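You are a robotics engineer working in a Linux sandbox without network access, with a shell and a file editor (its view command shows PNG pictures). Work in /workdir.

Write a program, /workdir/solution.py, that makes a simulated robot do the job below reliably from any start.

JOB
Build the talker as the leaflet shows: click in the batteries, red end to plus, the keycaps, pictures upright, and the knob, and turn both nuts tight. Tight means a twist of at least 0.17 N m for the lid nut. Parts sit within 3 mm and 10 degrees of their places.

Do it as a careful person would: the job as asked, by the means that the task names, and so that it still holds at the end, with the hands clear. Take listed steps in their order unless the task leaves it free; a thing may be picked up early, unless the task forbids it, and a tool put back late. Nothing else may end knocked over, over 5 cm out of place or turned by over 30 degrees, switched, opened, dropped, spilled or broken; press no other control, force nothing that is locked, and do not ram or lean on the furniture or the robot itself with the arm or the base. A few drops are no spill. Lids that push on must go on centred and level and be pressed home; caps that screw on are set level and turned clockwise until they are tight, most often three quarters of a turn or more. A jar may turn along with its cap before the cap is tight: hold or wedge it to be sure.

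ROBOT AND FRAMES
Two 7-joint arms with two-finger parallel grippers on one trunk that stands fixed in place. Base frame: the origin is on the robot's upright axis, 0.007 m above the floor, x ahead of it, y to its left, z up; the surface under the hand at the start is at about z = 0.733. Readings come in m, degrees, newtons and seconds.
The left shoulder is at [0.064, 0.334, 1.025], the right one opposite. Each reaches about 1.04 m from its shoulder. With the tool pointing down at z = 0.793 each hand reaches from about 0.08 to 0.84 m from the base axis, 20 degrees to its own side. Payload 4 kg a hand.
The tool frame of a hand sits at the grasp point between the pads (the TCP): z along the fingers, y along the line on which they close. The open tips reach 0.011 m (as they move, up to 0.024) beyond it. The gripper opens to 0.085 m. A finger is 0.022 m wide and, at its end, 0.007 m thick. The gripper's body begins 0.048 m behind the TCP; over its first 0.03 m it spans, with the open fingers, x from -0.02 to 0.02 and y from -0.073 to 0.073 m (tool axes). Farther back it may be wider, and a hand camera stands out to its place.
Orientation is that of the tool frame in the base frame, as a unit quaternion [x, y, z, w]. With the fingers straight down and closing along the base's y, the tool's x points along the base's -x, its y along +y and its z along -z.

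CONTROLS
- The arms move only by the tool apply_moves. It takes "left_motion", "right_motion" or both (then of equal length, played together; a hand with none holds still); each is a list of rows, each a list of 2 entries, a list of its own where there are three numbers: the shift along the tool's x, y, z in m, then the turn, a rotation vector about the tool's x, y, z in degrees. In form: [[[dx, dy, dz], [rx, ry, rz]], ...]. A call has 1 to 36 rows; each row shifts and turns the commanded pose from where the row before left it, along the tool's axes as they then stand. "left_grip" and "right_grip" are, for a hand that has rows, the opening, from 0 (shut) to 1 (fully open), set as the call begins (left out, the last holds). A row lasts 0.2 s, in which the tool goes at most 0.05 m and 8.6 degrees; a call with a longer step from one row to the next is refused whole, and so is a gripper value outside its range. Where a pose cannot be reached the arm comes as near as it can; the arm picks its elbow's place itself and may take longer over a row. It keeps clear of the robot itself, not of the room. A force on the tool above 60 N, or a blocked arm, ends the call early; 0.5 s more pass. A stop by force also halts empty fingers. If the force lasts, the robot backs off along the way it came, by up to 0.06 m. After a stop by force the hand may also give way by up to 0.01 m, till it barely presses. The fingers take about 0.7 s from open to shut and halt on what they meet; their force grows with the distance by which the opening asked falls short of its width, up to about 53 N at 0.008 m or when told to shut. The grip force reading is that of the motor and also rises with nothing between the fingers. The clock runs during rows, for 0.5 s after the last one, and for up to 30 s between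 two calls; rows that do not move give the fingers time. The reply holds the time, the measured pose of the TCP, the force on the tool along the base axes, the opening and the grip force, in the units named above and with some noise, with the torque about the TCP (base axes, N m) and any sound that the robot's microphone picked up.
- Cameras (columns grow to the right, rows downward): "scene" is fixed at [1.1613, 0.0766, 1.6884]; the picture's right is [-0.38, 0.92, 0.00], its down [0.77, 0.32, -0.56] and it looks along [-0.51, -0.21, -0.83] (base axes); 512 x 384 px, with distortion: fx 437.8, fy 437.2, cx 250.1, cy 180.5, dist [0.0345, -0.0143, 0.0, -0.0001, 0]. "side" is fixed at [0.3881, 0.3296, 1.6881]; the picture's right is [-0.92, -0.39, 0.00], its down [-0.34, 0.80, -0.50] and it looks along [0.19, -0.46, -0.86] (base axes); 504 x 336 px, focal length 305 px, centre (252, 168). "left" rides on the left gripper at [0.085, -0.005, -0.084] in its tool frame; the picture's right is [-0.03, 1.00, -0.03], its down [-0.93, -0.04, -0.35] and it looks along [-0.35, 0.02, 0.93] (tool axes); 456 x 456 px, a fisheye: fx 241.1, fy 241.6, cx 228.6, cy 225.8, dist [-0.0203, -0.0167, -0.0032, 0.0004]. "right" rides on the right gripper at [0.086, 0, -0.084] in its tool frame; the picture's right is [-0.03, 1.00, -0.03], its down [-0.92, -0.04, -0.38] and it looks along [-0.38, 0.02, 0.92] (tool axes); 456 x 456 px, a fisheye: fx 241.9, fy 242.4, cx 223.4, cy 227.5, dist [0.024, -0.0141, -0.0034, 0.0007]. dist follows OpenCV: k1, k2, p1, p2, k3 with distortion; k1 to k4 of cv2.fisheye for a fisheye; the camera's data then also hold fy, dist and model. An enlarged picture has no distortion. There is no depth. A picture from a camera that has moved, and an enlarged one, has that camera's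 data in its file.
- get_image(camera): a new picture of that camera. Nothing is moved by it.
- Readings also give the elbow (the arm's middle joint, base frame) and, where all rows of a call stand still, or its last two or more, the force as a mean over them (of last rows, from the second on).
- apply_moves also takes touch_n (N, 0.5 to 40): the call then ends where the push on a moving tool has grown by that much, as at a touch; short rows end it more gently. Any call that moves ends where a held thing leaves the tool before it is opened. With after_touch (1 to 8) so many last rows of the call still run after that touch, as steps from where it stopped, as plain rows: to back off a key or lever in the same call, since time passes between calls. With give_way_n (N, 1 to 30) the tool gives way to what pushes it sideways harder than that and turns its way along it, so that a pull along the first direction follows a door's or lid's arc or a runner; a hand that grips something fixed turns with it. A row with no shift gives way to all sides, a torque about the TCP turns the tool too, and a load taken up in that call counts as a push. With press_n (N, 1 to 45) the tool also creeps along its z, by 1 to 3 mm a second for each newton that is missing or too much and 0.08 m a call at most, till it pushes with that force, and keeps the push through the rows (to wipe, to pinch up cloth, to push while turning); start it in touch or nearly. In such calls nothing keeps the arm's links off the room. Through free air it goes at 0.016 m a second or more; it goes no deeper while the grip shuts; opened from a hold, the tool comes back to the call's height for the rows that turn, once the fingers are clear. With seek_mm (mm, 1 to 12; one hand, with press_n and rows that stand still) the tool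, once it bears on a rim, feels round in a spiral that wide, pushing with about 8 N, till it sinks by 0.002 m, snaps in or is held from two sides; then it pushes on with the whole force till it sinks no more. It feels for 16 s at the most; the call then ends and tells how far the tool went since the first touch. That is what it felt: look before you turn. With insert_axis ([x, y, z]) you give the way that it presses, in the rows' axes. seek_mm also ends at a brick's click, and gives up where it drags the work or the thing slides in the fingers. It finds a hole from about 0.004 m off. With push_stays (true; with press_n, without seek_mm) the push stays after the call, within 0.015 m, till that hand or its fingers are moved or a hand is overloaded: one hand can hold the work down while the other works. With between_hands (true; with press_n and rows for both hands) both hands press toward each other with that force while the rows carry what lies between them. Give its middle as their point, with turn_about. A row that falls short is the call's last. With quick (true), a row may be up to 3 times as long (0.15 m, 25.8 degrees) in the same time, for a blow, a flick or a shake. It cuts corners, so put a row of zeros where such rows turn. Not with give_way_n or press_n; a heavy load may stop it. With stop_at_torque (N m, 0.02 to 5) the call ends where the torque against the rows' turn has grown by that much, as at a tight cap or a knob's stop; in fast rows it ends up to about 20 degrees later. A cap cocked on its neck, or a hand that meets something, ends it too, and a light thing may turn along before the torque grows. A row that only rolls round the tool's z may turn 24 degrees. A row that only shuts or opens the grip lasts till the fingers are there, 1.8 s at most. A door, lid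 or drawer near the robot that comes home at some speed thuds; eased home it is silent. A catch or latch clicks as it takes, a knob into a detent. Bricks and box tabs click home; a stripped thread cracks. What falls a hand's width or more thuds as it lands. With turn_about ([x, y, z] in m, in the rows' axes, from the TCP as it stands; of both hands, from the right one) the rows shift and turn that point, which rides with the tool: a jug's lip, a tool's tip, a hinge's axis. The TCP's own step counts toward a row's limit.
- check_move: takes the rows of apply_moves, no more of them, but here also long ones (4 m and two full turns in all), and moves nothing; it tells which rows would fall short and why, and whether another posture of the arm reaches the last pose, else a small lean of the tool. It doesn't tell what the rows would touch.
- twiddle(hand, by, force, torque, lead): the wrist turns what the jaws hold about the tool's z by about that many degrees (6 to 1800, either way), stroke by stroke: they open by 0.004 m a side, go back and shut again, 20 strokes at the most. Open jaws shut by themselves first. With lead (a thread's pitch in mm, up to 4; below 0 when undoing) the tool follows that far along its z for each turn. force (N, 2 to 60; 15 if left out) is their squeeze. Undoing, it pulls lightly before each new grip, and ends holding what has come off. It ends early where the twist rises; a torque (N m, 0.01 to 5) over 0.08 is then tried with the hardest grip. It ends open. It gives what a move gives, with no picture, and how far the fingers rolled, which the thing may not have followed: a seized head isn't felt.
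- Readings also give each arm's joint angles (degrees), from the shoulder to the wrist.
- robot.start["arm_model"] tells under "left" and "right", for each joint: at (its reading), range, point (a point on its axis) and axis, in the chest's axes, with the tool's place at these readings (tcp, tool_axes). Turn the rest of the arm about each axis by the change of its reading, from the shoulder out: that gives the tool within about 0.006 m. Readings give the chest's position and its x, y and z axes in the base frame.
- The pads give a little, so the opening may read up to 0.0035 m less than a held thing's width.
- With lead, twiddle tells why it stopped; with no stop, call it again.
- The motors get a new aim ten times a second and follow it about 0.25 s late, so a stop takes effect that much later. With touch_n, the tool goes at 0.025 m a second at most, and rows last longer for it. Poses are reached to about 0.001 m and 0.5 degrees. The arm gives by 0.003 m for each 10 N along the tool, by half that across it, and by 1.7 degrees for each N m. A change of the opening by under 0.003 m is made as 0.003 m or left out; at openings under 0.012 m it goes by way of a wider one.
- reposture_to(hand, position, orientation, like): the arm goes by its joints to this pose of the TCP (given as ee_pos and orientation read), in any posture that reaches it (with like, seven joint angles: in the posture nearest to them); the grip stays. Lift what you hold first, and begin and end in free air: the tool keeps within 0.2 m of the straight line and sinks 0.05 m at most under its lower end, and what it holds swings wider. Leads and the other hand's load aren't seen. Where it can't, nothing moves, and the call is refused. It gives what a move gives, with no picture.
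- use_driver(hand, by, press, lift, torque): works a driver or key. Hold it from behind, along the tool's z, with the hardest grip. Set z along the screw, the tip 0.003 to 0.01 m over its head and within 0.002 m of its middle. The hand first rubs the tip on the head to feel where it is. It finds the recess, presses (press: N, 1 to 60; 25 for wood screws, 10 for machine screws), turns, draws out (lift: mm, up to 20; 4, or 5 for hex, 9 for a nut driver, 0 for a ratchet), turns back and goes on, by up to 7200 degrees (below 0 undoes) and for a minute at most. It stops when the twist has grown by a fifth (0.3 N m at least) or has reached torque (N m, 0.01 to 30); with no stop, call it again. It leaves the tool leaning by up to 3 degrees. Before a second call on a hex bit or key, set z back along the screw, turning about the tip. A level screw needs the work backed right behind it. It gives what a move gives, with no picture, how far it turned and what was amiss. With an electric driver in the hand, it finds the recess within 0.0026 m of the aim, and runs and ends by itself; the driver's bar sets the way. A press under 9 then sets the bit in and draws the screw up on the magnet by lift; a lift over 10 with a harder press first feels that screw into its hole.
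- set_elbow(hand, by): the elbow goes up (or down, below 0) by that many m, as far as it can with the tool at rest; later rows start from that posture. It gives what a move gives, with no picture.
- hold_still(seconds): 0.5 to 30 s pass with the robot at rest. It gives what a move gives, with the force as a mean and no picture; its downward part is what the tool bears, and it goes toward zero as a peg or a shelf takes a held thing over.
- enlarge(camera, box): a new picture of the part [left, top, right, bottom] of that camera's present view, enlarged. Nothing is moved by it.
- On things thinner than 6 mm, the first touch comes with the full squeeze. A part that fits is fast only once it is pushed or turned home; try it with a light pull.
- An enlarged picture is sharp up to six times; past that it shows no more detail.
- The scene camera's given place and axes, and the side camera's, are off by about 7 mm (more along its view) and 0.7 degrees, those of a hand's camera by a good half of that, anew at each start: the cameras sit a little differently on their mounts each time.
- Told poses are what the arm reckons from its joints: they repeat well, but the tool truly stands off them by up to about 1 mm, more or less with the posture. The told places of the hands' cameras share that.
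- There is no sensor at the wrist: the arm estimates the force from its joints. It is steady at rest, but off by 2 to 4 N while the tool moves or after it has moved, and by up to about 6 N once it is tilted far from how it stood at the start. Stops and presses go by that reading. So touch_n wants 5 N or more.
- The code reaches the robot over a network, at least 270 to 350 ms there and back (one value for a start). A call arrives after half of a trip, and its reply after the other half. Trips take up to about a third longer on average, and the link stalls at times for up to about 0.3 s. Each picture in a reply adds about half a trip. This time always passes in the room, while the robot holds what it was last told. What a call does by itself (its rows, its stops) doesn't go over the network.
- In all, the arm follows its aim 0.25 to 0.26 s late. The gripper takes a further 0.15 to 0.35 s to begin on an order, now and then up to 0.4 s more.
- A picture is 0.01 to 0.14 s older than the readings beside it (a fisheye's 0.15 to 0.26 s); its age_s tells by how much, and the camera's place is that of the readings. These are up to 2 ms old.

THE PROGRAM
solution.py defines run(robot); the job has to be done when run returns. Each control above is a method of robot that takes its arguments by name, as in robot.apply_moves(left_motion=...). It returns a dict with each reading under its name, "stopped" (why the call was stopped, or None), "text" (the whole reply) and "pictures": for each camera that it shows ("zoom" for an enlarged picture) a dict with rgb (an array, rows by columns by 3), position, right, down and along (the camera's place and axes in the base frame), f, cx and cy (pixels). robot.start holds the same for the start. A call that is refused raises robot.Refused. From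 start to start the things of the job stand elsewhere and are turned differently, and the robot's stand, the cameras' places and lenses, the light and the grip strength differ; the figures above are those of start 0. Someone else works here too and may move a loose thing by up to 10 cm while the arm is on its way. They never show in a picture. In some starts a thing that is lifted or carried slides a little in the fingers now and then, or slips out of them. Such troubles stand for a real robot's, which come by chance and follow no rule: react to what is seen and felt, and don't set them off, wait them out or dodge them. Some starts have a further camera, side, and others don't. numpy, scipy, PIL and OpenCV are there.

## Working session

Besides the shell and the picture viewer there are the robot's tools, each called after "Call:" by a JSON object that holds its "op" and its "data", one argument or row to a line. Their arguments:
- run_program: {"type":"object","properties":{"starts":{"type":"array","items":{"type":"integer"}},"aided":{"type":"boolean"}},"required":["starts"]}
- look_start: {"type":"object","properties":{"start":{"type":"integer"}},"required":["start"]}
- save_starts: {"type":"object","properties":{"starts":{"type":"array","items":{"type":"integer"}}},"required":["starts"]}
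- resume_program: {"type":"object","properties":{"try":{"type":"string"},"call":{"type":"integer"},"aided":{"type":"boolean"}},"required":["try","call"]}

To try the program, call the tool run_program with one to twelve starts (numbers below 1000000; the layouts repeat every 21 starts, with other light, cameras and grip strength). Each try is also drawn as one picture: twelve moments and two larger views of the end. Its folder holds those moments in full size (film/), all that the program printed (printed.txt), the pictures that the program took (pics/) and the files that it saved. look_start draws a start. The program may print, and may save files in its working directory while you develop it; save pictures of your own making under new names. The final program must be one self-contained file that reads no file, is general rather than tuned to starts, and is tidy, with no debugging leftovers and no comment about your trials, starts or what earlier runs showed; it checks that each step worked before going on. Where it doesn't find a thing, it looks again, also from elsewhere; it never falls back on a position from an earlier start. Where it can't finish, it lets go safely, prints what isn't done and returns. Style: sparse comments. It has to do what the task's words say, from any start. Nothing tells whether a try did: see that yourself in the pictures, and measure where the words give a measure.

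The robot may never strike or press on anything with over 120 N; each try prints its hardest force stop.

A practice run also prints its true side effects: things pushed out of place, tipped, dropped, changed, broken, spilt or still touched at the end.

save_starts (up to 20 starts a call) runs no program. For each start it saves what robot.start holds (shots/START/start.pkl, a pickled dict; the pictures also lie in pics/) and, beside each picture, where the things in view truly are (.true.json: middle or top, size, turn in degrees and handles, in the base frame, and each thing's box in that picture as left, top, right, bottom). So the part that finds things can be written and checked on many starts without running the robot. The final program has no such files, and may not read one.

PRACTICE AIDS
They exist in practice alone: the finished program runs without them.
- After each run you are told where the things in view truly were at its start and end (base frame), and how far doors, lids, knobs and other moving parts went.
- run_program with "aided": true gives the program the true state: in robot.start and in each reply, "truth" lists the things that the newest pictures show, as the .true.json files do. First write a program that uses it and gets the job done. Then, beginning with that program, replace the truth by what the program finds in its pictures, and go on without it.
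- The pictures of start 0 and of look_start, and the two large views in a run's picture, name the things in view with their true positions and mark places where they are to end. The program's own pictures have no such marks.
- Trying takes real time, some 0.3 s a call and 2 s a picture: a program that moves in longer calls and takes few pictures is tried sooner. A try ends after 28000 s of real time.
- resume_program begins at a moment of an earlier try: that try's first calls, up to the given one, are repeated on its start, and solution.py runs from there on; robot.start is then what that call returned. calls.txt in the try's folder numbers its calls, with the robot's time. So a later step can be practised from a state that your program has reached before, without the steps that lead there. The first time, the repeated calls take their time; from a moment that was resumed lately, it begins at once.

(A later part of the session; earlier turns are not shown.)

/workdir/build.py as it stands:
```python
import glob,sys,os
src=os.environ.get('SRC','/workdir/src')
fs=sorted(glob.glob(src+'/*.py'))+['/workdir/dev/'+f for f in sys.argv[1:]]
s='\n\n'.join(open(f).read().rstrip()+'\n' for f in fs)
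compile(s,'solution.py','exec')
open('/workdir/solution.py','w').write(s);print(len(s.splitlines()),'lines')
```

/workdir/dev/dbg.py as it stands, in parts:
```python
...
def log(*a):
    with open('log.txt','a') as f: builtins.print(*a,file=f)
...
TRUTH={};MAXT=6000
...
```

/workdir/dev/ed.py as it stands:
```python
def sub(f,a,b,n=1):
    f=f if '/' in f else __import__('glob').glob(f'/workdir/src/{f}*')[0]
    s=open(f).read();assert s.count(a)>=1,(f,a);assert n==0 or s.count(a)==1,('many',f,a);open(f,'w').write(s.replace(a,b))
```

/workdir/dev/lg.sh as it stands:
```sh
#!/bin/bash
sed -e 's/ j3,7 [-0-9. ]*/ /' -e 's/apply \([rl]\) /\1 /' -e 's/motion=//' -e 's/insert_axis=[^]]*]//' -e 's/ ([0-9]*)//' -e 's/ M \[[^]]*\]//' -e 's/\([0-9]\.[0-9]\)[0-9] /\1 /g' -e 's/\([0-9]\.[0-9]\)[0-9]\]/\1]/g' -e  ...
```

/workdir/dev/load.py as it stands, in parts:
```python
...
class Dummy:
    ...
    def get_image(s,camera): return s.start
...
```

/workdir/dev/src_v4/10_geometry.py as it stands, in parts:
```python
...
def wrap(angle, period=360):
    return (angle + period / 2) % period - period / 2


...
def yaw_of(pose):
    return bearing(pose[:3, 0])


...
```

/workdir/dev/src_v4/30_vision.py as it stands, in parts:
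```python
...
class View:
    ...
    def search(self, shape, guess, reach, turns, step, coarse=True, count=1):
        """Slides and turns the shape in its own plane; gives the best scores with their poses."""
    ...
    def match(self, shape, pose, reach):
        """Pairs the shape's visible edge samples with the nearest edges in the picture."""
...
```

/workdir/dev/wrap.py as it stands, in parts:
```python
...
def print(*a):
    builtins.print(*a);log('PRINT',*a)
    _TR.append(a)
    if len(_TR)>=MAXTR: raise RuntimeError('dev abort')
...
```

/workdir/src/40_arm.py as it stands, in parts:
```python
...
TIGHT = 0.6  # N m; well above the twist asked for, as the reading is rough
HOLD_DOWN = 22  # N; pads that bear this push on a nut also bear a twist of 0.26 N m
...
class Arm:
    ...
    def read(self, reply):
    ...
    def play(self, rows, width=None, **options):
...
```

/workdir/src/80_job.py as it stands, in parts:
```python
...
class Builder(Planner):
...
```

Call:
{"op": "resume_program", "data": {
  "try": "040_start9",
  "call": 344,
  "aided": true
}}

```text
start 9: the program ran to its end; ended at 915 s after 24 calls; force stops 0; side effects: none; picture: runs/069_start9/film.png
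truly, at the start (base frame, m): talker case middle [0.698, 0.161, 0.768], turned -94.0 degrees; speaker middle [0.526, 0.577, 0.757], turned 114.0 degrees; switch board middle [0.881, -0.101, 0.756], turned -80.0 degrees; talker lid middle [0.644, 0.411, 0.766], turned -179.0 degrees; battery middle [0.566, 0.036, 0.754], turned -33.0 degrees; battery middle [0.711, -0.114, 0.754], turned 176.0 degrees; more keycap middle [0.592, -0.141, 0.755], turned -2.0 degrees; drink keycap middle [0.478, 0.506, 0.755], turned -78.0 degrees; eat keycap middle [0.676, 0.006, 0.755], turned -67.0 degrees; yes keycap middle [0.706, -0.295, 0.755], turned 97.0 degrees; no keycap middle [0.597, 0.604, 0.755], turned -133.0 degrees; help keycap middle [0.524, 0.205, 0.755], turned 108.0 degrees; lid nut middle [0.633, -0.235, 0.753], turned 141.0 degrees; lid nut middle [0.51, 0.32, 0.753], turned 139.0 degrees; volume knob middle [0.774, -0.065, 0.755], turned -158.0 degrees; battery rest middle [0.613, -0.043, 0.751], turned -77.0 degrees
truly, at the end (base frame, m): talker case middle [0.696, 0.162, 0.768], turned -94.0 degrees; speaker middle [0.759, 0.237, 0.763], turned 18.0 degrees; switch board middle [0.666, 0.164, 0.768], turned -94.0 degrees; talker lid middle [0.696, 0.161, 0.779], turned -94.0 degrees; battery middle [0.756, 0.185, 0.764], turned -93.0 degrees; battery middle [0.752, 0.129, 0.764], turned -93.0 degrees; more keycap middle [0.695, 0.216, 0.779], turned -94.0 degrees; drink keycap middle [0.691, 0.163, 0.779], turned -94.0 degrees; eat keycap middle [0.688, 0.109, 0.779], turned -93.0 degrees; yes keycap middle [0.645, 0.22, 0.779], turned -94.0 degrees; no keycap middle [0.642, 0.166, 0.779], turned -94.0 degrees; help keycap middle [0.638, 0.112, 0.779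], turned -94.0 degrees; lid nut middle [0.69, 0.257, 0.786], turned 57.0 degrees; lid nut middle [0.51, 0.32, 0.753], turned 139.0 degrees; volume knob middle [0.774, -0.065, 0.755], turned -158.0 degrees; leaflet middle [0.99, 0.253, 0.879], turned -71.0 degrees
True turn 23 adv 11 (lid -1 xy 0 1)
True turn 23 adv 14 (lid -1 xy 1 1)
True turn 23 adv 15 (lid -1 xy 1 1)
```

Call:
{"op": "resume_program", "data": {
  "try": "040_start11",
  "call": 320,
  "aided": true
}}

```text
start 11: the program ran to its end; ended at 902 s after 24 calls; force stops 0; side effects: none; picture: runs/070_start11/film.png
truly, at the start (base frame, m): talker case middle [0.708, -0.071, 0.763], turned -90.0 degrees; speaker middle [0.84, -0.136, 0.752], turned -94.0 degrees; switch board middle [0.76, -0.471, 0.752], turned -159.0 degrees; talker lid middle [0.867, 0.31, 0.761], turned 71.0 degrees; battery middle [0.632, -0.214, 0.749], turned -173.0 degrees; battery middle [0.696, -0.244, 0.749], turned 15.0 degrees; more keycap middle [0.707, 0.367, 0.75], turned -5.0 degrees; drink keycap middle [0.479, -0.475, 0.75], turned -23.0 degrees; eat keycap middle [0.668, 0.182, 0.75], turned -102.0 degrees; yes keycap middle [0.618, -0.376, 0.75], turned 28.0 degrees; no keycap middle [0.542, -0.112, 0.75], turned -62.0 degrees; help keycap middle [0.538, -0.344, 0.75], turned -91.0 degrees; lid nut middle [0.684, -0.386, 0.748], turned -145.0 degrees; lid nut middle [0.519, -0.406, 0.748], turned 173.0 degrees; volume knob middle [0.749, 0.159, 0.751], turned 97.0 degrees; battery rest middle [0.546, -0.2, 0.746], turned -86.0 degrees
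truly, at the end (base frame, m): talker case middle [0.652, -0.038, 0.763], turned -68.0 degrees; speaker middle [0.676, 0.057, 0.758], turned -28.0 degrees; switch board middle [0.624, -0.05, 0.763], turned -68.0 degrees; talker lid middle [0.652, -0.038, 0.774], turned -68.0 degrees; battery middle [0.696, 0.008, 0.759], turned -68.0 degrees; battery middle [0.717, -0.044, 0.759], turned -69.0 degrees; more keycap middle [0.627, 0.01, 0.774], turned -68.0 degrees; drink keycap middle [0.647, -0.04, 0.774], turned -68.0 degrees; eat keycap middle [0.667, -0.091, 0.774], turned -69.0 degrees; yes keycap middle [0.581, -0.009, 0.774], turned -67.0 degrees; no keycap middle [0.601, -0.059, 0.774], turned -69.0 degrees; help keycap middle [0.621, -0.109, 0.774], turned -68.0 degrees; lid nut middle [0.606, 0.045, 0.781], turned 146.0 degrees; lid nut middle [0.519, -0.406, 0.748], turned 173.0 degrees; volume knob middle [0.749, 0.159, 0.751], turned 97.0 degrees; battery rest middle [0.546, -0.2, 0.746], turned -86.0 degrees
False turn 24 adv 23 (lid -1 xy 2 3)
False turn 3 adv 25 (lid -2 xy 4 5)
False turn 2 adv 26 (lid -3 xy 6 7)
```

```bash
cd /workdir; dev/lg.sh 069 9 | head -6 | cut -c1-130; dev/lg.sh 066 9 | grep -A5 "press_n=16" | head -6 | cut -c1-130; cd dev; python3 - <<'E'
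from ed import sub
sub('40',"""        rows = [[[0, 0, 0], [0, 0, angle]] for angle in ([23] if slick else [2] * 19)]
        self.play(rows, press_n=HOLD_DOWN, stop_at_torque=TIGHT)
""","""        if slick:
            self.play([[[0, 0, 0], [0, 0, 23.5]]])
        else:
            self.play([[[0, 0, 0], [0, 0, 2]]] * 19, press_n=HOLD_DOWN, stop_at_torque=TIGHT)
""")
E
cd ..; cat > dev/adv.py <<'E'
# ---- dev only: true advance of the nuts
def _nut_angle(arm):
    TRUTH.clear()
    for cam in (arm.side,'scene'):
        if not any('nut' in k for k in TRUTH) or 'talker lid' not in TRUTH: arm.robot.get_image(camera=cam)
    N=[t for k,v in TRUTH.items() if 'nut' in k for t in v if norm(np.array(t['centre'][:2])*1e3-arm.pose[:2,3])<15]
    return TRUTH['talker lid'][0]['yaw']-N[0]['yaw'] if N and 'talker lid' in TRUTH else np.nan
_rd=Builder.run_down;_wr=Arm.wrench;_A=[0]
def rd(self,arm,part,grasp):
    _rd(self,arm,part,grasp);_A[0]=_nut_angle(arm)
def wr(self):
    y=yaw_of(self.pose);s=_wr(self)
    builtins.print(f'slick {s} turn {wrap(y-yaw_of(self.pose)):.0f} adv {wrap(_nut_angle(self)-_A[0]):.0f}');return s
Builder.run_down=rd;Arm.wrench=wr
E
python3 build.py dbg.py wrap.py adv.py
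```

```text
3 880.0 l 1 grip=0.0 [689.2 257.1 806.8 y-68.2 t0.3] F [0.7 -0.1 -0.4] w 24.0 26.5 
4 882.8 l press_n=22 10 [689.6 256.4 803.5 y-68.2 t0.2] F [-8.6 0.7 21.7] w 24.0 26.4 
5 884.2 l press_n=22 stop_at_torque=0.6 1 [689.6 253.9 803.3 y-90.8 t0.1] F [-9.0 -1.3 22.9] w 24.0 27.2 
6 886.5 l 1 grip=0.376 [689.6 253.9 803.4 y-90.9 t0.1] F [1.2 0.4 0.5] w 31.6 0.0 
7 888.0 l 3 [689.4 257.3 832.4 y-91.4 t0.1] F [0.8 -1.1 -0.5] w 31.6 0.0 
9 890.1 l 4 grip=0.376 [689.3 257.9 828.9 y-67.8 t0.1] F [1.0 -0.1 -0.8] w 31.6 0.0 
28 929.0 l press_n=16 8 [689.6 258.1 803.5 y-67.8 t0.2] F [-5.3 1.1 15.9] w 24.0 27.0 
29 930.4 l 2 [689.5 256.5 803.4 y-113.8 t0.1] F [-1.7 -1.3 14.3] w 24.0 27.0 
30 932.3 l 1 grip=0.376 [689.4 256.5 803.3 y-113.9 t0.1] F [0.6 -0.3 -0.9] w 32.0 0.1 
32 934.5 l 5 [689.4 258.3 842.7 y-113.9 t0.4] F [0.7 -0.5 -0.7] w 32.0 0.0 
33 937.1 l 9 grip=0.376 [690.5 258.4 829.0 y-68.4 t0.2] F [-1.0 1.4 -0.7] w 32.0 0.1 
34 938.8 l touch_n=8 1 [690.0 258.8 806.6 y-68.4 t0.2] F [0.4 -0.4 -0.5] w 32.0 0.0 
1876 lines
```

Call:
{"op": "run_program", "data": {
  "starts": [9,6,4,15,202,206],
  "aided": true
}}

```text
start 9: the program ran to its end; ended at 1366 s after 529 calls; force stops 0; side effects: none; picture: runs/071_start9/film.png
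truly, at the start (base frame, m): talker case middle [0.698, 0.161, 0.768], turned -94.0 degrees; speaker middle [0.526, 0.577, 0.757], turned 114.0 degrees; switch board middle [0.881, -0.101, 0.756], turned -80.0 degrees; talker lid middle [0.644, 0.411, 0.766], turned -179.0 degrees; battery middle [0.566, 0.036, 0.754], turned -33.0 degrees; battery middle [0.711, -0.114, 0.754], turned 176.0 degrees; more keycap middle [0.592, -0.141, 0.755], turned -2.0 degrees; drink keycap middle [0.478, 0.506, 0.755], turned -78.0 degrees; eat keycap middle [0.676, 0.006, 0.755], turned -67.0 degrees; yes keycap middle [0.706, -0.295, 0.755], turned 97.0 degrees; no keycap middle [0.597, 0.604, 0.755], turned -133.0 degrees; help keycap middle [0.524, 0.205, 0.755], turned 108.0 degrees; lid nut middle [0.633, -0.235, 0.753], turned 141.0 degrees; lid nut middle [0.51, 0.32, 0.753], turned 139.0 degrees; volume knob middle [0.774, -0.065, 0.755], turned -158.0 degrees; battery rest middle [0.613, -0.043, 0.751], turned -77.0 degrees
truly, at the end (base frame, m): talker case middle [0.697, 0.161, 0.768], turned -94.0 degrees; speaker middle [0.76, 0.236, 0.763], turned 17.0 degrees; switch board middle [0.667, 0.163, 0.768], turned -94.0 degrees; talker lid middle [0.697, 0.161, 0.779], turned -94.0 degrees; battery middle [0.757, 0.184, 0.764], turned -93.0 degrees; battery middle [0.753, 0.128, 0.764], turned -93.0 degrees; more keycap middle [0.696, 0.215, 0.779], turned -94.0 degrees; drink keycap middle [0.692, 0.161, 0.779], turned -94.0 degrees; eat keycap middle [0.689, 0.107, 0.779], turned -94.0 degrees; yes keycap middle [0.646, 0.218, 0.779], turned -94.0 degrees; no keycap middle [0.642, 0.164, 0.779], turned -94.0 degrees; help keycap middle [0.639, 0.11, 0.779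], turned -94.0 degrees; lid nut middle [0.691, 0.255, 0.786], turned 101.0 degrees; lid nut middle [0.679, 0.068, 0.786], turned 87.0 degrees; volume knob middle [0.75, 0.077, 0.789], turned -154.0 degrees; battery rest middle [0.613, -0.043, 0.751], turned -77.0 degrees
slick True turn 23 adv 12
slick True turn 24 adv 17
slick True turn 24 adv 19
slick True turn 24 adv 7
slick True turn 23 adv 9
slick True turn 23 adv 8
The talker is built.

start 6: the program ran to its end; ended at 1376 s after 528 calls; force stops 0; side effects: none; picture: runs/071_start6/film.png
truly, at the start (base frame, m): talker case middle [0.679, -0.132, 0.76], turned -93.0 degrees; speaker middle [0.848, -0.114, 0.749], turned -20.0 degrees; switch board middle [0.635, -0.443, 0.748], turned -90.0 degrees; talker lid middle [0.814, 0.109, 0.757], turned 155.0 degrees; battery middle [0.451, -0.374, 0.745], turned 172.0 degrees; battery middle [0.537, -0.025, 0.745], turned 10.0 degrees; more keycap middle [0.783, -0.305, 0.746], turned -2.0 degrees; drink keycap middle [0.503, -0.574, 0.746], turned 138.0 degrees; eat keycap middle [0.582, 0.068, 0.746], turned -148.0 degrees; yes keycap middle [0.712, 0.343, 0.746], turned -50.0 degrees; no keycap middle [0.639, -0.576, 0.746], turned 142.0 degrees; help keycap middle [0.597, 0.242, 0.746], turned 76.0 degrees; lid nut middle [0.777, -0.422, 0.744], turned 25.0 degrees; lid nut middle [0.455, -0.297, 0.744], turned -155.0 degrees; volume knob middle [0.515, -0.385, 0.747], turned 175.0 degrees; battery rest middle [0.529, -0.261, 0.742], turned -60.0 degrees
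truly, at the end (base frame, m): talker case middle [0.671, -0.136, 0.76], turned -95.0 degrees; speaker middle [0.736, -0.064, 0.755], turned 28.0 degrees; switch board middle [0.642, -0.134, 0.76], turned -96.0 degrees; talker lid middle [0.671, -0.137, 0.77], turned -96.0 degrees; battery middle [0.726, -0.171, 0.755], turned -95.0 degrees; battery middle [0.731, -0.115, 0.755], turned -95.0 degrees; more keycap middle [0.672, -0.082, 0.77], turned -95.0 degrees; drink keycap middle [0.667, -0.136, 0.77], turned -96.0 degrees; eat keycap middle [0.661, -0.19, 0.77], turned -96.0 degrees; yes keycap middle [0.622, -0.077, 0.77], turned -96.0 degrees; no keycap middle [0.617, -0.131, 0.77], turned -96.0 degrees; help keycap middle [0.611, -0.185, 0.77], turned -96.0 degrees; lid nut middle [0.668, -0.042, 0.777], turned 115.0 degrees; lid nut middle [0.65, -0.229, 0.777], turned 117.0 degrees; volume knob middle [0.721, -0.222, 0.78], turned -156.0 degrees; battery rest middle [0.529, -0.261, 0.742], turned -60.0 degrees
slick True turn 24 adv 13
slick True turn 24 adv 21
slick True turn 23 adv 26
slick True turn 23 adv 10
slick True turn 23 adv 19
slick True turn 24 adv 23
The talker is built.

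start 4: the program ran to its end; ended at 1468 s after 555 calls; force stops 0; side effects: none; picture: runs/071_start4/film.png
truly, at the start (base frame, m): talker case middle [0.722, -0.085, 0.767], turned -84.0 degrees; speaker middle [0.57, 0.204, 0.756], turned 50.0 degrees; switch board middle [0.877, -0.355, 0.755], turned 61.0 degrees; talker lid middle [0.765, 0.241, 0.765], turned -106.0 degrees; battery middle [0.562, -0.031, 0.753], turned -90.0 degrees; battery middle [0.856, -0.213, 0.753], turned 120.0 degrees; more keycap middle [0.707, -0.26, 0.754], turned -177.0 degrees; drink keycap middle [0.773, -0.233, 0.754], turned 155.0 degrees; eat keycap middle [0.801, 0.433, 0.754], turned 25.0 degrees; yes keycap middle [0.703, -0.346, 0.754], turned -38.0 degrees; no keycap middle [0.588, -0.37, 0.754], turned -16.0 degrees; help keycap middle [0.742, -0.439, 0.754], turned 107.0 degrees; lid nut middle [0.596, 0.111, 0.752], turned -8.0 degrees; lid nut middle [0.727, -0.54, 0.752], turned -105.0 degrees; volume knob middle [0.554, 0.292, 0.754], turned -71.0 degrees; battery rest middle [0.605, -0.273, 0.75], turned -80.0 degrees
truly, at the end (base frame, m): talker case middle [0.663, -0.095, 0.767], turned -89.0 degrees; speaker middle [0.72, -0.014, 0.762], turned 4.0 degrees; switch board middle [0.633, -0.095, 0.767], turned -89.0 degrees; talker lid middle [0.663, -0.095, 0.778], turned -89.0 degrees; battery middle [0.722, -0.122, 0.763], turned -88.0 degrees; battery middle [0.72, -0.066, 0.763], turned -89.0 degrees; more keycap middle [0.658, -0.041, 0.778], turned -89.0 degrees; drink keycap middle [0.658, -0.095, 0.778], turned -89.0 degrees; eat keycap middle [0.659, -0.149, 0.778], turned -88.0 degrees; yes keycap middle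 [0.608, -0.042, 0.778], turned -88.0 degrees; no keycap middle [0.608, -0.096, 0.778], turned -89.0 degrees; help keycap middle [0.609, -0.15, 0.778], turned -89.0 degrees; lid nut middle [0.649, -0.001, 0.785], turned -68.0 degrees; lid nut middle [0.653, -0.189, 0.785], turned -152.0 degrees; volume knob middle [0.723, -0.173, 0.788], turned -147.0 degrees; battery rest middle [0.605, -0.273, 0.75], turned -80.0 degrees
Trying again: the nut is not where it was expected
slick True turn 23 adv 11
slick False turn 38 adv 19
slick False turn 22 adv 10
The talker is built.

start 15: the program ran to its end; ended at 1430 s after 546 calls; force stops 0; side effects: none; picture: runs/071_start15/film.png
truly, at the start (base frame, m): talker case middle [0.626, 0.175, 0.761], turned 171.0 degrees; speaker middle [0.529, 0.349, 0.75], turned 91.0 degrees; switch board middle [0.772, -0.06, 0.749], turned -58.0 degrees; talker lid middle [0.684, 0.446, 0.759], turned -81.0 degrees; battery middle [0.667, -0.319, 0.747], turned -32.0 degrees; battery middle [0.808, 0.134, 0.747], turned -36.0 degrees; more keycap middle [0.446, 0.472, 0.748], turned 168.0 degrees; drink keycap middle [0.752, -0.23, 0.748], turned 12.0 degrees; eat keycap middle [0.823, -0.345, 0.748], turned -154.0 degrees; yes keycap middle [0.58, -0.214, 0.748], turned 116.0 degrees; no keycap middle [0.513, 0.672, 0.748], turned 121.0 degrees; help keycap middle [0.644, -0.139, 0.748], turned 4.0 degrees; lid nut middle [0.573, -0.153, 0.746], turned 133.0 degrees; lid nut middle [0.828, -0.183, 0.746], turned -101.0 degrees; volume knob middle [0.552, 0.423, 0.748], turned -90.0 degrees; battery rest middle [0.577, 0.01, 0.744], turned -60.0 degrees
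truly, at the end (base frame, m): talker case middle [0.626, 0.175, 0.761], turned 170.0 degrees; speaker middle [0.694, 0.104, 0.756], turned 80.0 degrees; switch board middle [0.631, 0.204, 0.761], turned 170.0 degrees; talker lid middle [0.627, 0.175, 0.772], turned 170.0 degrees; battery middle [0.643, 0.113, 0.757], turned 170.0 degrees; battery middle [0.588, 0.123, 0.757], turned 170.0 degrees; more keycap middle [0.68, 0.17, 0.772], turned 170.0 degrees; drink keycap middle [0.627, 0.18, 0.772], turned 169.0 degrees; eat keycap middle [0.574, 0.19, 0.772], turned 169.0 degrees; yes keycap middle [0.689, 0.219, 0.772], turned 170.0 degrees; no keycap middle [0.636, 0.229, 0.772], turned 169.0 degrees; help keycap middle [0.583, 0.239, 0.772], turned 170.0 degrees; lid nut middle [0.721, 0.17, 0.779], turned -175.0 degrees; lid nut middle [0.536, 0.203, 0.779], turned -31.0 degrees; volume knob middle [0.537, 0.132, 0.782], turned -100.0 degrees; battery rest middle [0.577, 0.01, 0.744], turned -60.0 degrees
Trying again: the fingers missed the battery
slick False turn 38 adv 19
slick False turn 38 adv 24
The talker is built.

start 202: the program ran to its end; ended at 1272 s after 459 calls; force stops 0; side effects: none; picture: runs/071_start202/film.png
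truly, at the start (base frame, m): talker case middle [0.683, -0.252, 0.763], turned -113.0 degrees; speaker middle [0.479, -0.265, 0.752], turned -109.0 degrees; switch board middle [0.637, -0.498, 0.751], turned -92.0 degrees; talker lid middle [0.764, 0.048, 0.76], turned 166.0 degrees; battery middle [0.8, -0.387, 0.748], turned 60.0 degrees; battery middle [0.542, -0.227, 0.748], turned -6.0 degrees; more keycap middle [0.521, -0.515, 0.749], turned -75.0 degrees; drink keycap middle [0.566, -0.021, 0.749], turned -159.0 degrees; eat keycap middle [0.608, 0.235, 0.749], turned -46.0 degrees; yes keycap middle [0.535, -0.587, 0.749], turned -106.0 degrees; no keycap middle [0.519, -0.124, 0.749], turned 38.0 degrees; help keycap middle [0.637, -0.064, 0.749], turned -116.0 degrees; lid nut middle [0.675, -0.687, 0.747], turned 53.0 degrees; lid nut middle [0.404, -0.505, 0.747], turned -139.0 degrees; volume knob middle [0.461, -0.482, 0.75], turned -151.0 degrees; battery rest middle [0.491, -0.346, 0.745], turned 91.0 degrees
truly, at the end (base frame, m): talker case middle [0.683, -0.253, 0.763], turned -113.0 degrees; speaker middle [0.767, -0.204, 0.758], turned -104.0 degrees; switch board middle [0.655, -0.241, 0.763], turned -113.0 degrees; talker lid middle [0.682, -0.252, 0.774], turned -113.0 degrees; battery middle [0.724, -0.302, 0.758], turned -113.0 degrees; battery middle [0.747, -0.251, 0.758], turned -114.0 degrees; more keycap middle [0.7, -0.201, 0.773], turned -113.0 degrees; drink keycap middle [0.678, -0.251, 0.773], turned -113.0 degrees; eat keycap middle [0.657, -0.3, 0.773], turned -114.0 degrees; yes keycap middle [0.654, -0.181, 0.773], turned -112.0 degrees; no keycap middle [0.632, -0.231, 0.773], turned -112.0 degrees; help keycap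 middle [0.611, -0.28, 0.773], turned -113.0 degrees; lid nut middle [0.634, -0.334, 0.78], turned -21.0 degrees; lid nut middle [0.709, -0.162, 0.78], turned -23.0 degrees; volume knob middle [0.704, -0.349, 0.784], turned -114.0 degrees; battery rest middle [0.491, -0.346, 0.745], turned 91.0 degrees
slick False turn 15 adv 15
slick False turn 25 adv 25
The talker is built.

start 206: the program ran to its end; ended at 1556 s after 605 calls; force stops 0; side effects: none; picture: runs/071_start206/film.png
truly, at the start (base frame, m): talker case middle [0.722, 0.18, 0.754], turned -69.0 degrees; speaker middle [0.849, -0.026, 0.743], turned -17.0 degrees; switch board middle [0.884, -0.196, 0.742], turned -72.0 degrees; talker lid middle [0.631, 0.437, 0.752], turned 4.0 degrees; battery middle [0.58, 0.053, 0.74], turned -70.0 degrees; battery middle [0.658, -0.141, 0.74], turned 74.0 degrees; more keycap middle [0.631, 0.627, 0.741], turned -123.0 degrees; drink keycap middle [0.642, -0.248, 0.741], turned 1.0 degrees; eat keycap middle [0.541, 0.125, 0.741], turned -58.0 degrees; yes keycap middle [0.716, -0.068, 0.741], turned -145.0 degrees; no keycap middle [0.482, 0.546, 0.741], turned -174.0 degrees; help keycap middle [0.666, -0.362, 0.741], turned 20.0 degrees; lid nut middle [0.737, -0.24, 0.739], turned 103.0 degrees; lid nut middle [0.797, -0.03, 0.739], turned 170.0 degrees; volume knob middle [0.581, 0.213, 0.741], turned -178.0 degrees
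truly, at the end (base frame, m): talker case middle [0.701, 0.178, 0.754], turned -82.0 degrees; speaker middle [0.747, 0.265, 0.749], turned -66.0 degrees; switch board middle [0.671, 0.173, 0.754], turned -81.0 degrees; talker lid middle [0.701, 0.178, 0.765], turned -82.0 degrees; battery middle [0.754, 0.213, 0.75], turned -82.0 degrees; battery middle [0.763, 0.158, 0.75], turned -80.0 degrees; more keycap middle [0.688, 0.23, 0.765], turned -81.0 degrees; drink keycap middle [0.696, 0.177, 0.765], turned -82.0 degrees; eat keycap middle [0.704, 0.124, 0.765], turned -81.0 degrees; yes keycap middle [0.638, 0.223, 0.765], turned -81.0 degrees; no keycap middle [0.646, 0.169, 0.765], turned -81.0 degrees; help keycap middle [0.654, 0.116, 0.765], turned -81.0 degrees; lid nut middle [0.675, 0.269, 0.771], turned 72.0 degrees; lid nut middle [0.703, 0.083, 0.771], turned 148.0 degrees; volume knob middle [0.77, 0.107, 0.775], turned 159.0 degrees; battery rest middle [0.629, -0.054, 0.736], turned -82.0 degrees
Trying again: the battery slipped out of the fingers
Trying again: the eat keycap slipped out of the fingers
slick False turn 38 adv 26
slick False turn 38 adv 24
The talker is built.
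```

```bash
cd /workdir; cat > dev/tot.py <<'E'
import re,sys,numpy as np
def tot(run,start,end,lid):
    L=open(f'/workdir/runs/{run}/log.txt').read().split('\n');o=[];pose=None;ctx='';case=0
    for l in L:
        m=re.search(r'\[([-\d.]+) ([-\d.]+) ([-\d.]+) yaw ([-\d.]+)',l)
        if l.startswith('## '): ctx=l
        if m and 'other' in l and 'fit' in l: case=float(m[4])
        if m and re.match(r'\d+ ',l):
            pose=np.array([float(x) for x in m.groups()])
            if ctx.startswith('## take') and 'nut' in ctx and 'grip=0.0 ' in l: grab=pose
            if 'twidd' in l and o:
                r=re.search(r"rolled': ([-\d.]+)",l);o[-1][1]+=float(r[1]) if r else 0
        if l.startswith('## tighten'):
            s=min(start,key=lambda n:np.hypot(*(n[:2]-grab[:2])));e=min(end,key=lambda n:np.hypot(*(n[:2]-pose[:2])))
            ok=np.hypot(*(s[:2]-grab[:2]))<6
            o.append([round((s[2]+pose[3]-grab[3]-case-(e[2]-lid)+180)%360-180) if ok else None,0])
    print(run,o)
if __name__=='__main__':
  tot('071_start9',[(633,-235,141),(510,320,139)],[(691,255,101),(679,68,87)],-94)
  tot('071_start6',[(777,-422,25),(455,-297,-155)],[(668,-42,115),(650,-229,117)],-95.5)
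  tot('071_start4',[(596,111,-8),(727,-540,-105)],[(649,-1,-68),(653,-189,-152)],-89)
  tot('071_start15',[(573,-153,133),(828,-183,-101)],[(721,170,-175),(536,203,-31)],170)
  tot('071_start202',[(675,-687,53),(404,-505,-139)],[(634,-334,-21),(709,-162,-23)],-113)
  tot('071_start206',[(737,-240,103),(797,-30,170)],[(675,269,72),(703,83,148)],-82)
  tot('040_start9',[(633,-235,141),(510,320,139)],[(691,255,73)],-93)
  tot('040_start11',[(684,-386,-145),(519,-406,173)],[(600,38,175)],-65)
E
python3 dev/tot.py; dev/lg.sh 071 4 | grep -B3 -A1 "press_n=22 10" | grep -v fit | cut -c1-150 | tail -12;  dev/lg.sh 071 15 | grep -A1 "press_n=22 10" | cut -c1-150; dev/lg.sh 071 206 | grep -A1 "press_n=22 10" | cut -c1-150
```

```text
071_start9 [[None, 1430.0], [-5, 1421.0]]
071_start6 [[None, 1421.0], [14, 1420.0]]
071_start4 [[None, 1421.0], [-1, 1420.0]]
071_start15 [[1, 1420.0], [None, 1420.0]]
071_start202 [[5, 1421.0], [13, 1420.0]]
071_start206 [[None, 1420.0], [None, 1420.0]]
040_start9 [[None, 1471.0], [0, 1420.0]]
040_start11 [[-4, 1420.0], [-45, 1430.0]]
395 1002.3 l press_n=22 10 [648.8 -1.9 803.2 y-62.4 t0.2] F [-8.8 4.9 20.6] w 24.0 22.1 
396 1003.5 l 1 [648.3 -4.2 802.2 y-85.0 t0.3] F [-4.2 3.0 18.7] w 23.6 21.5 
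--
403 1013.9 l touch_n=8 2 [648.7 -0.8 805.1 y-62.7 t0.3] F [0.5 0.3 -0.7] w 32.0 0.1 
404 1015.4 l 1 grip=0.0 [648.5 -1.0 805.2 y-62.7 t0.3] F [-0.7 0.3 -0.5] w 23.6 21.7 
405 1018.3 l press_n=22 10 [649.0 -1.2 804.1 y-62.7 t0.1] F [-9.2 4.6 21.2] w 23.6 22.3 
406 1026.2 l press_n=22 stop_at_torque=0.6 19 [647.6 -6.3 802.0 y-99.9 t0.2] F [-8.6 -1.4 22.4] w 24.0 22.3 
--
522 1388.7 r 1 grip=0.376 [655.8 -187.6 805.7 y-62.7 t0.2] F [-0.1 -1.0 1.2] w 32.0 0.0 
524 1390.7 r 1 grip=0.0 [655.8 -187.6 805.7 y-62.9 t0.2] F [0.7 -0.9 1.1] w 24.0 22.1 
525 1393.5 r press_n=22 10 [655.8 -187.5 805.6 y-62.7 t0.1] F [-7.9 -2.7 20.6] w 24.0 22.1 
526 1398.2 r press_n=22 stop_at_torque=0.6 19 [656.0 -188.2 802.6 y-84.7 t0.1] F [-0.3 -0.3 1.5] w 23.6 22.1 {'stopped': 'stopped in row 12 (right han
382 959.0 l press_n=22 10 [720.9 170.7 798.2 y15.4 t0.3] F [-7.8 0.7 22.1] w 23.9 48.8 
383 964.9 l press_n=22 stop_at_torque=0.6 19 [722.8 170.1 796.6 y-21.9 t0.7] F [-3.4 -0.2 22.2] w 23.6 48.4 
--
513 1357.5 l press_n=22 10 [536.6 203.3 798.6 y15.0 t0.1] F [-5.1 2.0 21.9] w 23.6 48.6 
514 1363.4 l press_n=22 stop_at_torque=0.6 19 [537.6 202.3 796.5 y-22.1 t0.2] F [-4.5 -0.2 22.4] w 23.9 48.2 
438 1077.5 l press_n=22 10 [676.7 263.9 791.5 y-44.2 t0.3] F [-9.6 1.6 22.0] w 23.9 61.6 
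439 1084.1 l press_n=22 stop_at_torque=0.6 19 [677.2 263.6 790.9 y-81.4 t0.3] F [-10.6 2.7 21.7] w 23.9 62.1 
--
577 1489.6 l press_n=22 10 [704.0 84.2 791.7 y-55.6 t0.2] F [-11.0 4.8 21.4] w 23.9 61.4 
578 1497.2 l press_n=22 stop_at_torque=0.6 19 [704.4 82.8 790.2 y-93.0 t0.2] F [-11.4 2.8 21.4] w 23.7 61.6 
```

```bash
cd /workdir; ls; ls src dev; wc -l src/*; cat src/40_arm*
```

```text
build.py
dev
kin.py
lib0.py
mont.py
pics
runs
shots
solution.py
src
start0
tab.py
dev:
adv.py
cal.py
cal2.py
case0.pkl
case1.pkl
case2.pkl
dbg.py
drop.py
ed.py
ex.py
fix.pkl
fix0.py
gs.py
hs.py
icons.pkl
lg.sh
load.py
m1.py
m2.py
m3.py
m4.py
m5.py
m6.py
m7.py
maps.py
maps2.py
meas.py
mkresume.py
nuts.py
p1.py
pr.py
rs.py
skip.py
sm.sh
src_v0
src_v1
src_v2
src_v3
src_v4
t1.py
t10.py
t11.py
t12.py
t13.py
t14.py
t15.py
t16.py
t17.py
t18.py
t2.py
t3.py
t3b.py
t4.py
t5.py
t6.py
t7.py
t8.py
t9.py
tips.py
topple.py
tot.py
wrap.py
x1.py
x10.py
x11.py
x12.py
x13.py
x14.py
x15.py
x16.py
x17.py
x18.py
x19.py
x2.py
x20.py
x21.py
x22.py
x23.py
x24.py
x25.py
x26.py
x27.py
x3.py
x4.py
x5.py
x6.py
x7.py
x8.py
x9.py

src:
10_geometry.py
20_shapes.py
30_vision.py
40_arm.py
50_parts.py
60_bench.py
70_plan.py
80_job.py
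  141 src/10_geometry.py
  233 src/20_shapes.py
  284 src/30_vision.py
  284 src/40_arm.py
   94 src/50_parts.py
  178 src/60_bench.py
  155 src/70_plan.py
  348 src/80_job.py
 1717 total
# ---------------------------------------------------------------- the arms

UPPER_ARM, FOREARM, HAND = 420.8, 314.4, 309.5
OPEN = 85.0
STILL = [[0, 0, 0], [0, 0, 0]]
TIGHT = 0.6  # N m; well above the twist asked for, as the reading is rough
HOLD_DOWN = 22  # N; pads that bear this push on a nut also bear a twist of 0.26 N m


def tool(place, spin, tilt=0.0):
    """Fingers down and camera toward spin, then the fingers tilted toward the camera's side."""
    return flat(*place, spin) @ FLIP @ turned(y=tilt)


def spin_and_lean(pose):
    lean = unit(np.cross(pose[:3, 2], UP)) * (180 - tilt_of(pose))
    spin = yaw_of(turned(*-lean) @ pose)
    return spin, moved(flat(yaw=-spin), lean)


def tip_depth(width):
    return np.sqrt(57.5 ** 2 - (width / 2 - 5.5) ** 2) - 33


def finger_boxes(width):
    half, tip = width / 2, tip_depth(width)
    boxes = [block(0, 0, 40, width + 62, -80, tip - 52)]
    for side in (-1, 1):
        boxes += [block(0, side * (half + 3.5), 22, 7, tip - 7, tip),
                  block(0, side * (half + 7), 22, 14, tip - 39, tip - 7),
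                  block(0, side * (half + 16), 30, 32, tip - 52, tip - 37)]
    return boxes


def hand_boxes(width):
    return [*finger_boxes(width), block(0, 0, 76, 90, -135, -78), block(72, 0, 86, 70, -140, -62),
            block(-50, 0, 30, 60, -135, -85), block(32, 0, 166, 100, -330, -135)]


def wrist_of(poses):
    return poses[..., :3, 3] - HAND * poses[..., :3, 2]


def rows_of(poses):
    changes = np.array([six_of(inv(a) @ b) for a, b in zip(poses, poses[1:])])
    return (changes.reshape(-1, 2, 3) / [[1000], [1]]).tolist()


def fisheye_spots(picture, camera, points):
    local = moved(inv(camera), points)
    off = np.hypot(local[..., 0], local[..., 1]) + 1e-9
    angle = np.arctan2(off, local[..., 2])
    bent = angle * np.polyval([*picture['dist'][::-1], 1], angle ** 2)
    return (local[..., :2] * (bent / off)[..., None] * (picture['f'], picture['fy'])
            + (picture['cx'], picture['cy']))


class Arm:
    def __init__(self, robot, side):
        self.robot, self.side = robot, side
        self.sign = 1 if side == 'right' else -1
        self.shoulder = 1000 * np.array(robot.start['chest position']) + (60, -330 * self.sign, 0)
        self.read(robot.start)
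        self.aim = self.pose
        self.lens = robot.get_image(camera=side)['pictures'][side]
        self.mount = inv(self.pose) @ camera_pose(self.lens)
        self.mount_error = np.eye(4)
        self.parked = tool((340, -270 * self.sign, 960), 0)
        self.load = self.held = None
        self.clicked, self.snags = False, []

    def read(self, reply):
        def reading(name):
            return np.array(reply[f'{self.side}_{name}'])

        self.pose = frame(1000 * reading('ee_pos'), Rotation.from_quat(reading('orientation')).as_matrix())
        self.width, self.joints = 1000 * float(reading('width')), reading('joint angles')
        self.squeeze = float(reading('finger_force'))
        return reply

    def heading(self, point):
        return bearing(point[:2] - self.shoulder[:2])

    def drawn_in(self, pose, distance):
        return flat(*distance * unit(self.shoulder[:2] - wrist_of(pose)[:2])) @ pose

    def posture(self, poses):
        """The joint angles in radians, as the right arm counts them, with the elbow straight up."""
        x, y, z = (wrist_of(poses) - self.shoulder).T
        cosine = (x * x + y * y + z * z - UPPER_ARM ** 2 - FOREARM ** 2) / (2 * UPPER_ARM * FOREARM)
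        swing, elbow = np.arctan2(y, x), np.arccos(np.clip(cosine, -1, 1))
        lift = (np.arctan2(np.hypot(x, y), z)
                - np.arctan2(FOREARM * np.sin(elbow), UPPER_ARM + FOREARM * np.cos(elbow)))
        hand = Rotation.from_euler('zy', -np.array([swing, lift + elbow]).T).as_matrix() @ poses[..., :3, :3]
        return np.array([swing, lift, 0 * x, elbow, -np.arctan2(hand[..., 1, 2], hand[..., 0, 2]),
                         np.arccos(hand[..., 2, 2]), np.arctan2(hand[..., 2, 1], hand[..., 2, 0])])

    def strain(self, poses, airspace, other):
        """How ill tool poses suit the arm: infinite out of reach; high where a joint leaves the airspace,
        near the other arm, where it was held up before, and where the wrist is about to flip over."""
        swing, lift, _, elbow, twist, bend, roll = self.posture(poses)
        wrist = wrist_of(poses)
        span = norm(wrist - self.shoulder, axis=-1)
        swing = swing - FOREARM * np.sin(elbow) * np.sin(roll / 3) / span
        joint = self.shoulder[:2] + (UPPER_ARM * np.sin(lift) * np.array([np.cos(swing), np.sin(swing)])).T
        outside = -np.minimum(airspace.depth(joint), airspace.depth(wrist))
        slack = np.degrees(np.arccos(poses[..., 2, 2].clip(-1)) - lift - elbow)
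        twist, bend, roll = np.degrees(np.abs([twist, bend, roll]))
        gaps = norm(np.array([poses[:, :2, 3], wrist[:, :2]]) - other.parked[:2, 3], axis=2)
        excess = np.array([2 * (roll - 130), 3 * (span - 695), 5 * (outside - 30), 8 * (12 - slack),
                           3 * (240 - gaps[0]), 4 * (210 - gaps[1]),
                           *(2 * (70 - norm(wrist - snag, axis=1)) for snag in self.snags)])
        reached = (330 < span) & (span < 722) & (twist < 75) & (12 < bend) & (bend < 112) & (roll < 160)
        return np.where(reached, roll / 8 + excess.clip(0).sum(0), np.inf)

    def joints_for(self, pose):
        return np.degrees(self.posture(pose)) * np.resize((self.sign, 1), 7)

    def is_twisted(self):
        """Tells whether the wrist has flipped over or the elbow has sunk to one side."""
        sunk = (self.joints[2] + self.joints[6] / 3) * np.sin(np.radians(self.joints[1]))
        return abs(self.joints[4] - self.joints_for(self.pose)[4]) > 90 or abs(sunk) > 30

    def reposture(self, pose):
        self.read(self.robot.reposture_to(
            hand=self.side, position=list(pose[:3, 3] / 1000), like=list(self.joints_for(pose)),
            orientation=list(Rotation.from_matrix(pose[:3, :3]).as_quat())))
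        self.aim = self.pose

    def steps(self, start, end, speed):
        """Poses on the way: the wrist swings about the shoulder and rolls without passing its stop."""
        def values(pose):
            spin, lean = spin_and_lean(pose)
            way = (wrist_of(pose) - self.shoulder)[:2]
            return [bearing(way), norm(way), bearing(way) + wrap(spin - bearing(way)), pose[2, 3], *lean]

        def pose_of(heading, radius, spin, height, *lean):
            wrist = self.shoulder + radius * flat(yaw=heading)[:3, 0]
            pose = flat(*wrist, spin) @ turned(*lean) @ FLIP @ flat(z=HAND)
            return raised(pose, height - pose[2, 3])

        way = abs(np.subtract(values(end), values(start)))
        for count in itertools.count(int(max(5 * norm(end[:3, 3] - start[:3, 3]) / speed, way[2] / 8.4)) + 2):
            poses = [pose_of(*step) for step in np.linspace(values(start), values(end), count)]
            if (norm(rows_of(poses), axis=2) < (0.049, 8.5)).all():
                return poses[1:]

    def play(self, rows, width=None, **options):
        options[f'{self.side}_motion'] = rows
        if width is not None:
            options[f'{self.side}_grip'] = float(np.clip(width / OPEN, 0, 1))
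        reply = self.read(self.robot.apply_moves(**options))
        self.clicked |= any(word in str(reply.get('heard')) for word in ('snap', 'click'))
        lag = six_of(inv(self.aim) @ self.pose)
        lost = reply['stopped'] or 'press_n' in options or norm(lag[:3]) > 3 or norm(lag[3:]) > 2
        self.aim = self.pose if lost else self.aim @ nudge(0.25 * lag)
        if self.load:
            part = self.load.part
            part.pose = self.pose @ self.held
            if self.width < 5 or 'left the tool' in str(reply['stopped']):
                raise Trouble(f'the {part.name} slipped out of the fingers')
        return reply

    def move(self, *targets, speed=240, rest=1, **options):
        poses = [self.aim]
        for target in targets:
            poses += self.steps(poses[-1], target, speed)
        poses += [poses[-1]] * rest
        for first in range(0, len(poses) - 1, 36):
            part = poses[first:first + 37]
            self.aim = part[-1]
            reply = self.play(rows_of(part), **options)
            if reply['stopped']:
                break
        return reply

    def go(self, *targets, **options):
        """A move through free air, which has to arrive."""
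        stopped = self.move(*targets, **options)['stopped']
        if stopped or norm(self.pose[:3, 3] - targets[-1][:3, 3]) > 15:
            self.snags.append(wrist_of(targets[-1]))
            raise Trouble(f'the {self.side} hand did not arrive: {stopped}')

    def lower(self, *targets):
        """Goes down gently; tells how far above the last target the hand came to rest."""
        self.move(*targets, touch_n=8, rest=0)
        return self.pose[2, 3] - targets[-1][2, 3]

    def press(self, force):
        """The arm yields outward as it pushes down, so the push is aimed a little inward."""
        way = -60 * UP - 15 * flat(yaw=self.heading(self.pose[:3, 3]))[:3, 0]
        self.move(frame(way) @ self.aim, touch_n=force, rest=0)

    def bear_down(self, **options):
        self.play([STILL] * 6, press_n=10, insert_axis=list(-self.pose[2, :3]), **options)

    def grip(self, width):
        return self.play([STILL], width)

    def twiddle(self, angle):
        """One stroke on a nut, which ends with open fingers; tells whether it was stopped."""
        reply = self.read(self.robot.twiddle(hand=self.side, by=angle, lead=1.0, torque=0.06))
        self.aim = self.pose
        return bool(reply['stopped'])

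    def wrench(self):
        """A hard stroke on a nut, with a push that holds the work still. Tells whether the pads
        slid under that push; such pads pass on more twist in a brisk stroke."""
        self.grip(0)
        if self.width < 18:
            raise Trouble('the fingers missed the nut')
        height = self.pose[2, 3]
        self.play([STILL] * 10, press_n=HOLD_DOWN)
        slick = self.pose[2, 3] < height - 1.2
        if slick:
            self.play([[[0, 0, 0], [0, 0, 23.5]]])
        else:
            self.play([[[0, 0, 0], [0, 0, 2]]] * 19, press_n=HOLD_DOWN, stop_at_torque=TIGHT)
        self.let_go(4)
        return slick

    def rise(self, height=45):
        self.move(raised(self.aim, height), speed=120)

    def let_go(self, gap):
        self.load = None
        self.grip(self.width + 2 * gap)
        self.rise()

    def screens(self):
        return [(self.pose, finger_boxes(self.width))]

    def look(self, point, radius):
        """An enlarged picture of a ball in space."""
        camera = self.pose @ self.mount @ self.mount_error
        ray = unit(point - camera[:3, 3])
        side = unit(np.cross(ray, camera[:3, 1]))
        rim = point + radius * np.array([side, -side, np.cross(ray, side), np.cross(side, ray)])
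        spots = fisheye_spots(self.lens, camera, rim)
        size = self.lens['rgb'].shape[0]
        half = int(np.clip(np.ptp(spots, axis=0).max() / 2, size / 12, size / 3))
        left, top = np.clip(spots.mean(0), half + 20, size - half - 20).astype(int) - half
        picture = self.enlarge((left, top, left + 2 * half, top + 2 * half))
        return View(picture, self.mount_error, self.screens())

    def find(self, part, guess, slack, depth=0):
        view = self.look(part.shape.middle(guess), part.shape.radius + 16)
        if self.load and self.load.part is not part:
            view.screens.append((self.pose @ self.held, grown(self.load.part.shape.solids, 1)))
        share, pose = view.locate(part.shape, guess, 10, 10, slack)
        if depth:
            share, pose = max([(share, pose), *view.sweep(part.shape, pose, depth, slack)],
                              key=lambda fit: fit[0] - norm((fit[1] - guess)[:3, 3] * (0.04, 0.04, 0.02)))
        if share < CONFIRMED:
            raise Trouble(f'the {part.name} is not where it was expected')
        return pose

    def find_load(self):
        self.held = inv(self.pose) @ self.find(self.load.part, self.pose @ self.held, LOOSE, depth=8)

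    def enlarge(self, box):
        box = np.clip(box, 0, self.lens['rgb'].shape[0]).astype(int).tolist()
        return self.robot.enlarge(camera=self.side, box=box)['pictures']['zoom']

    def scan(self):
        """One wide, sharp picture, pasted together from enlarged ones at one exposure."""
        tile, focal, centre = 380, 760.0, np.array([760.0, 400 - 960 * self.mount[0, 2]])
        whole = self.robot.get_image(camera=self.side)['pictures'][self.side]
        rgb = np.zeros((3 * tile, 4 * tile, 3), np.uint8)
        for top, left in itertools.product(range(0, 3 * tile, tile), range(0, 4 * tile, tile)):
            rows, columns = np.mgrid[top:top + tile, left:left + tile]
            slopes = (np.dstack([columns, rows]) + 0.5 - centre) / focal
            spots = fisheye_spots(whole, np.eye(4), np.dstack([slopes, np.ones_like(rows)]))
            part = self.enlarge([*spots.min((0, 1)) - 2, *spots.max((0, 1)) + 3])
            sharp = sampled(part['rgb'], slopes * part['f'] + (part['cx'], part['cy']) - 0.5)
            gain = np.median((sampled(whole['rgb'], spots - 0.5) + 1) / (sharp + 1), (0, 1))
            rgb[rows, columns] = np.clip(sharp * gain, 0, 255)
        return View(dict(whole, rgb=rgb, f=focal, cx=centre[0], cy=centre[1]),
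                    self.mount_error, self.screens())

    def viewpoint(self, point, distance, spin, tilt):
        """The tool pose whose camera looks at the point from that distance."""
        pose = tool((0, 0, 0), spin, tilt)
        return frame(point - moved(pose @ self.mount, (0, 0, distance))) @ pose
```

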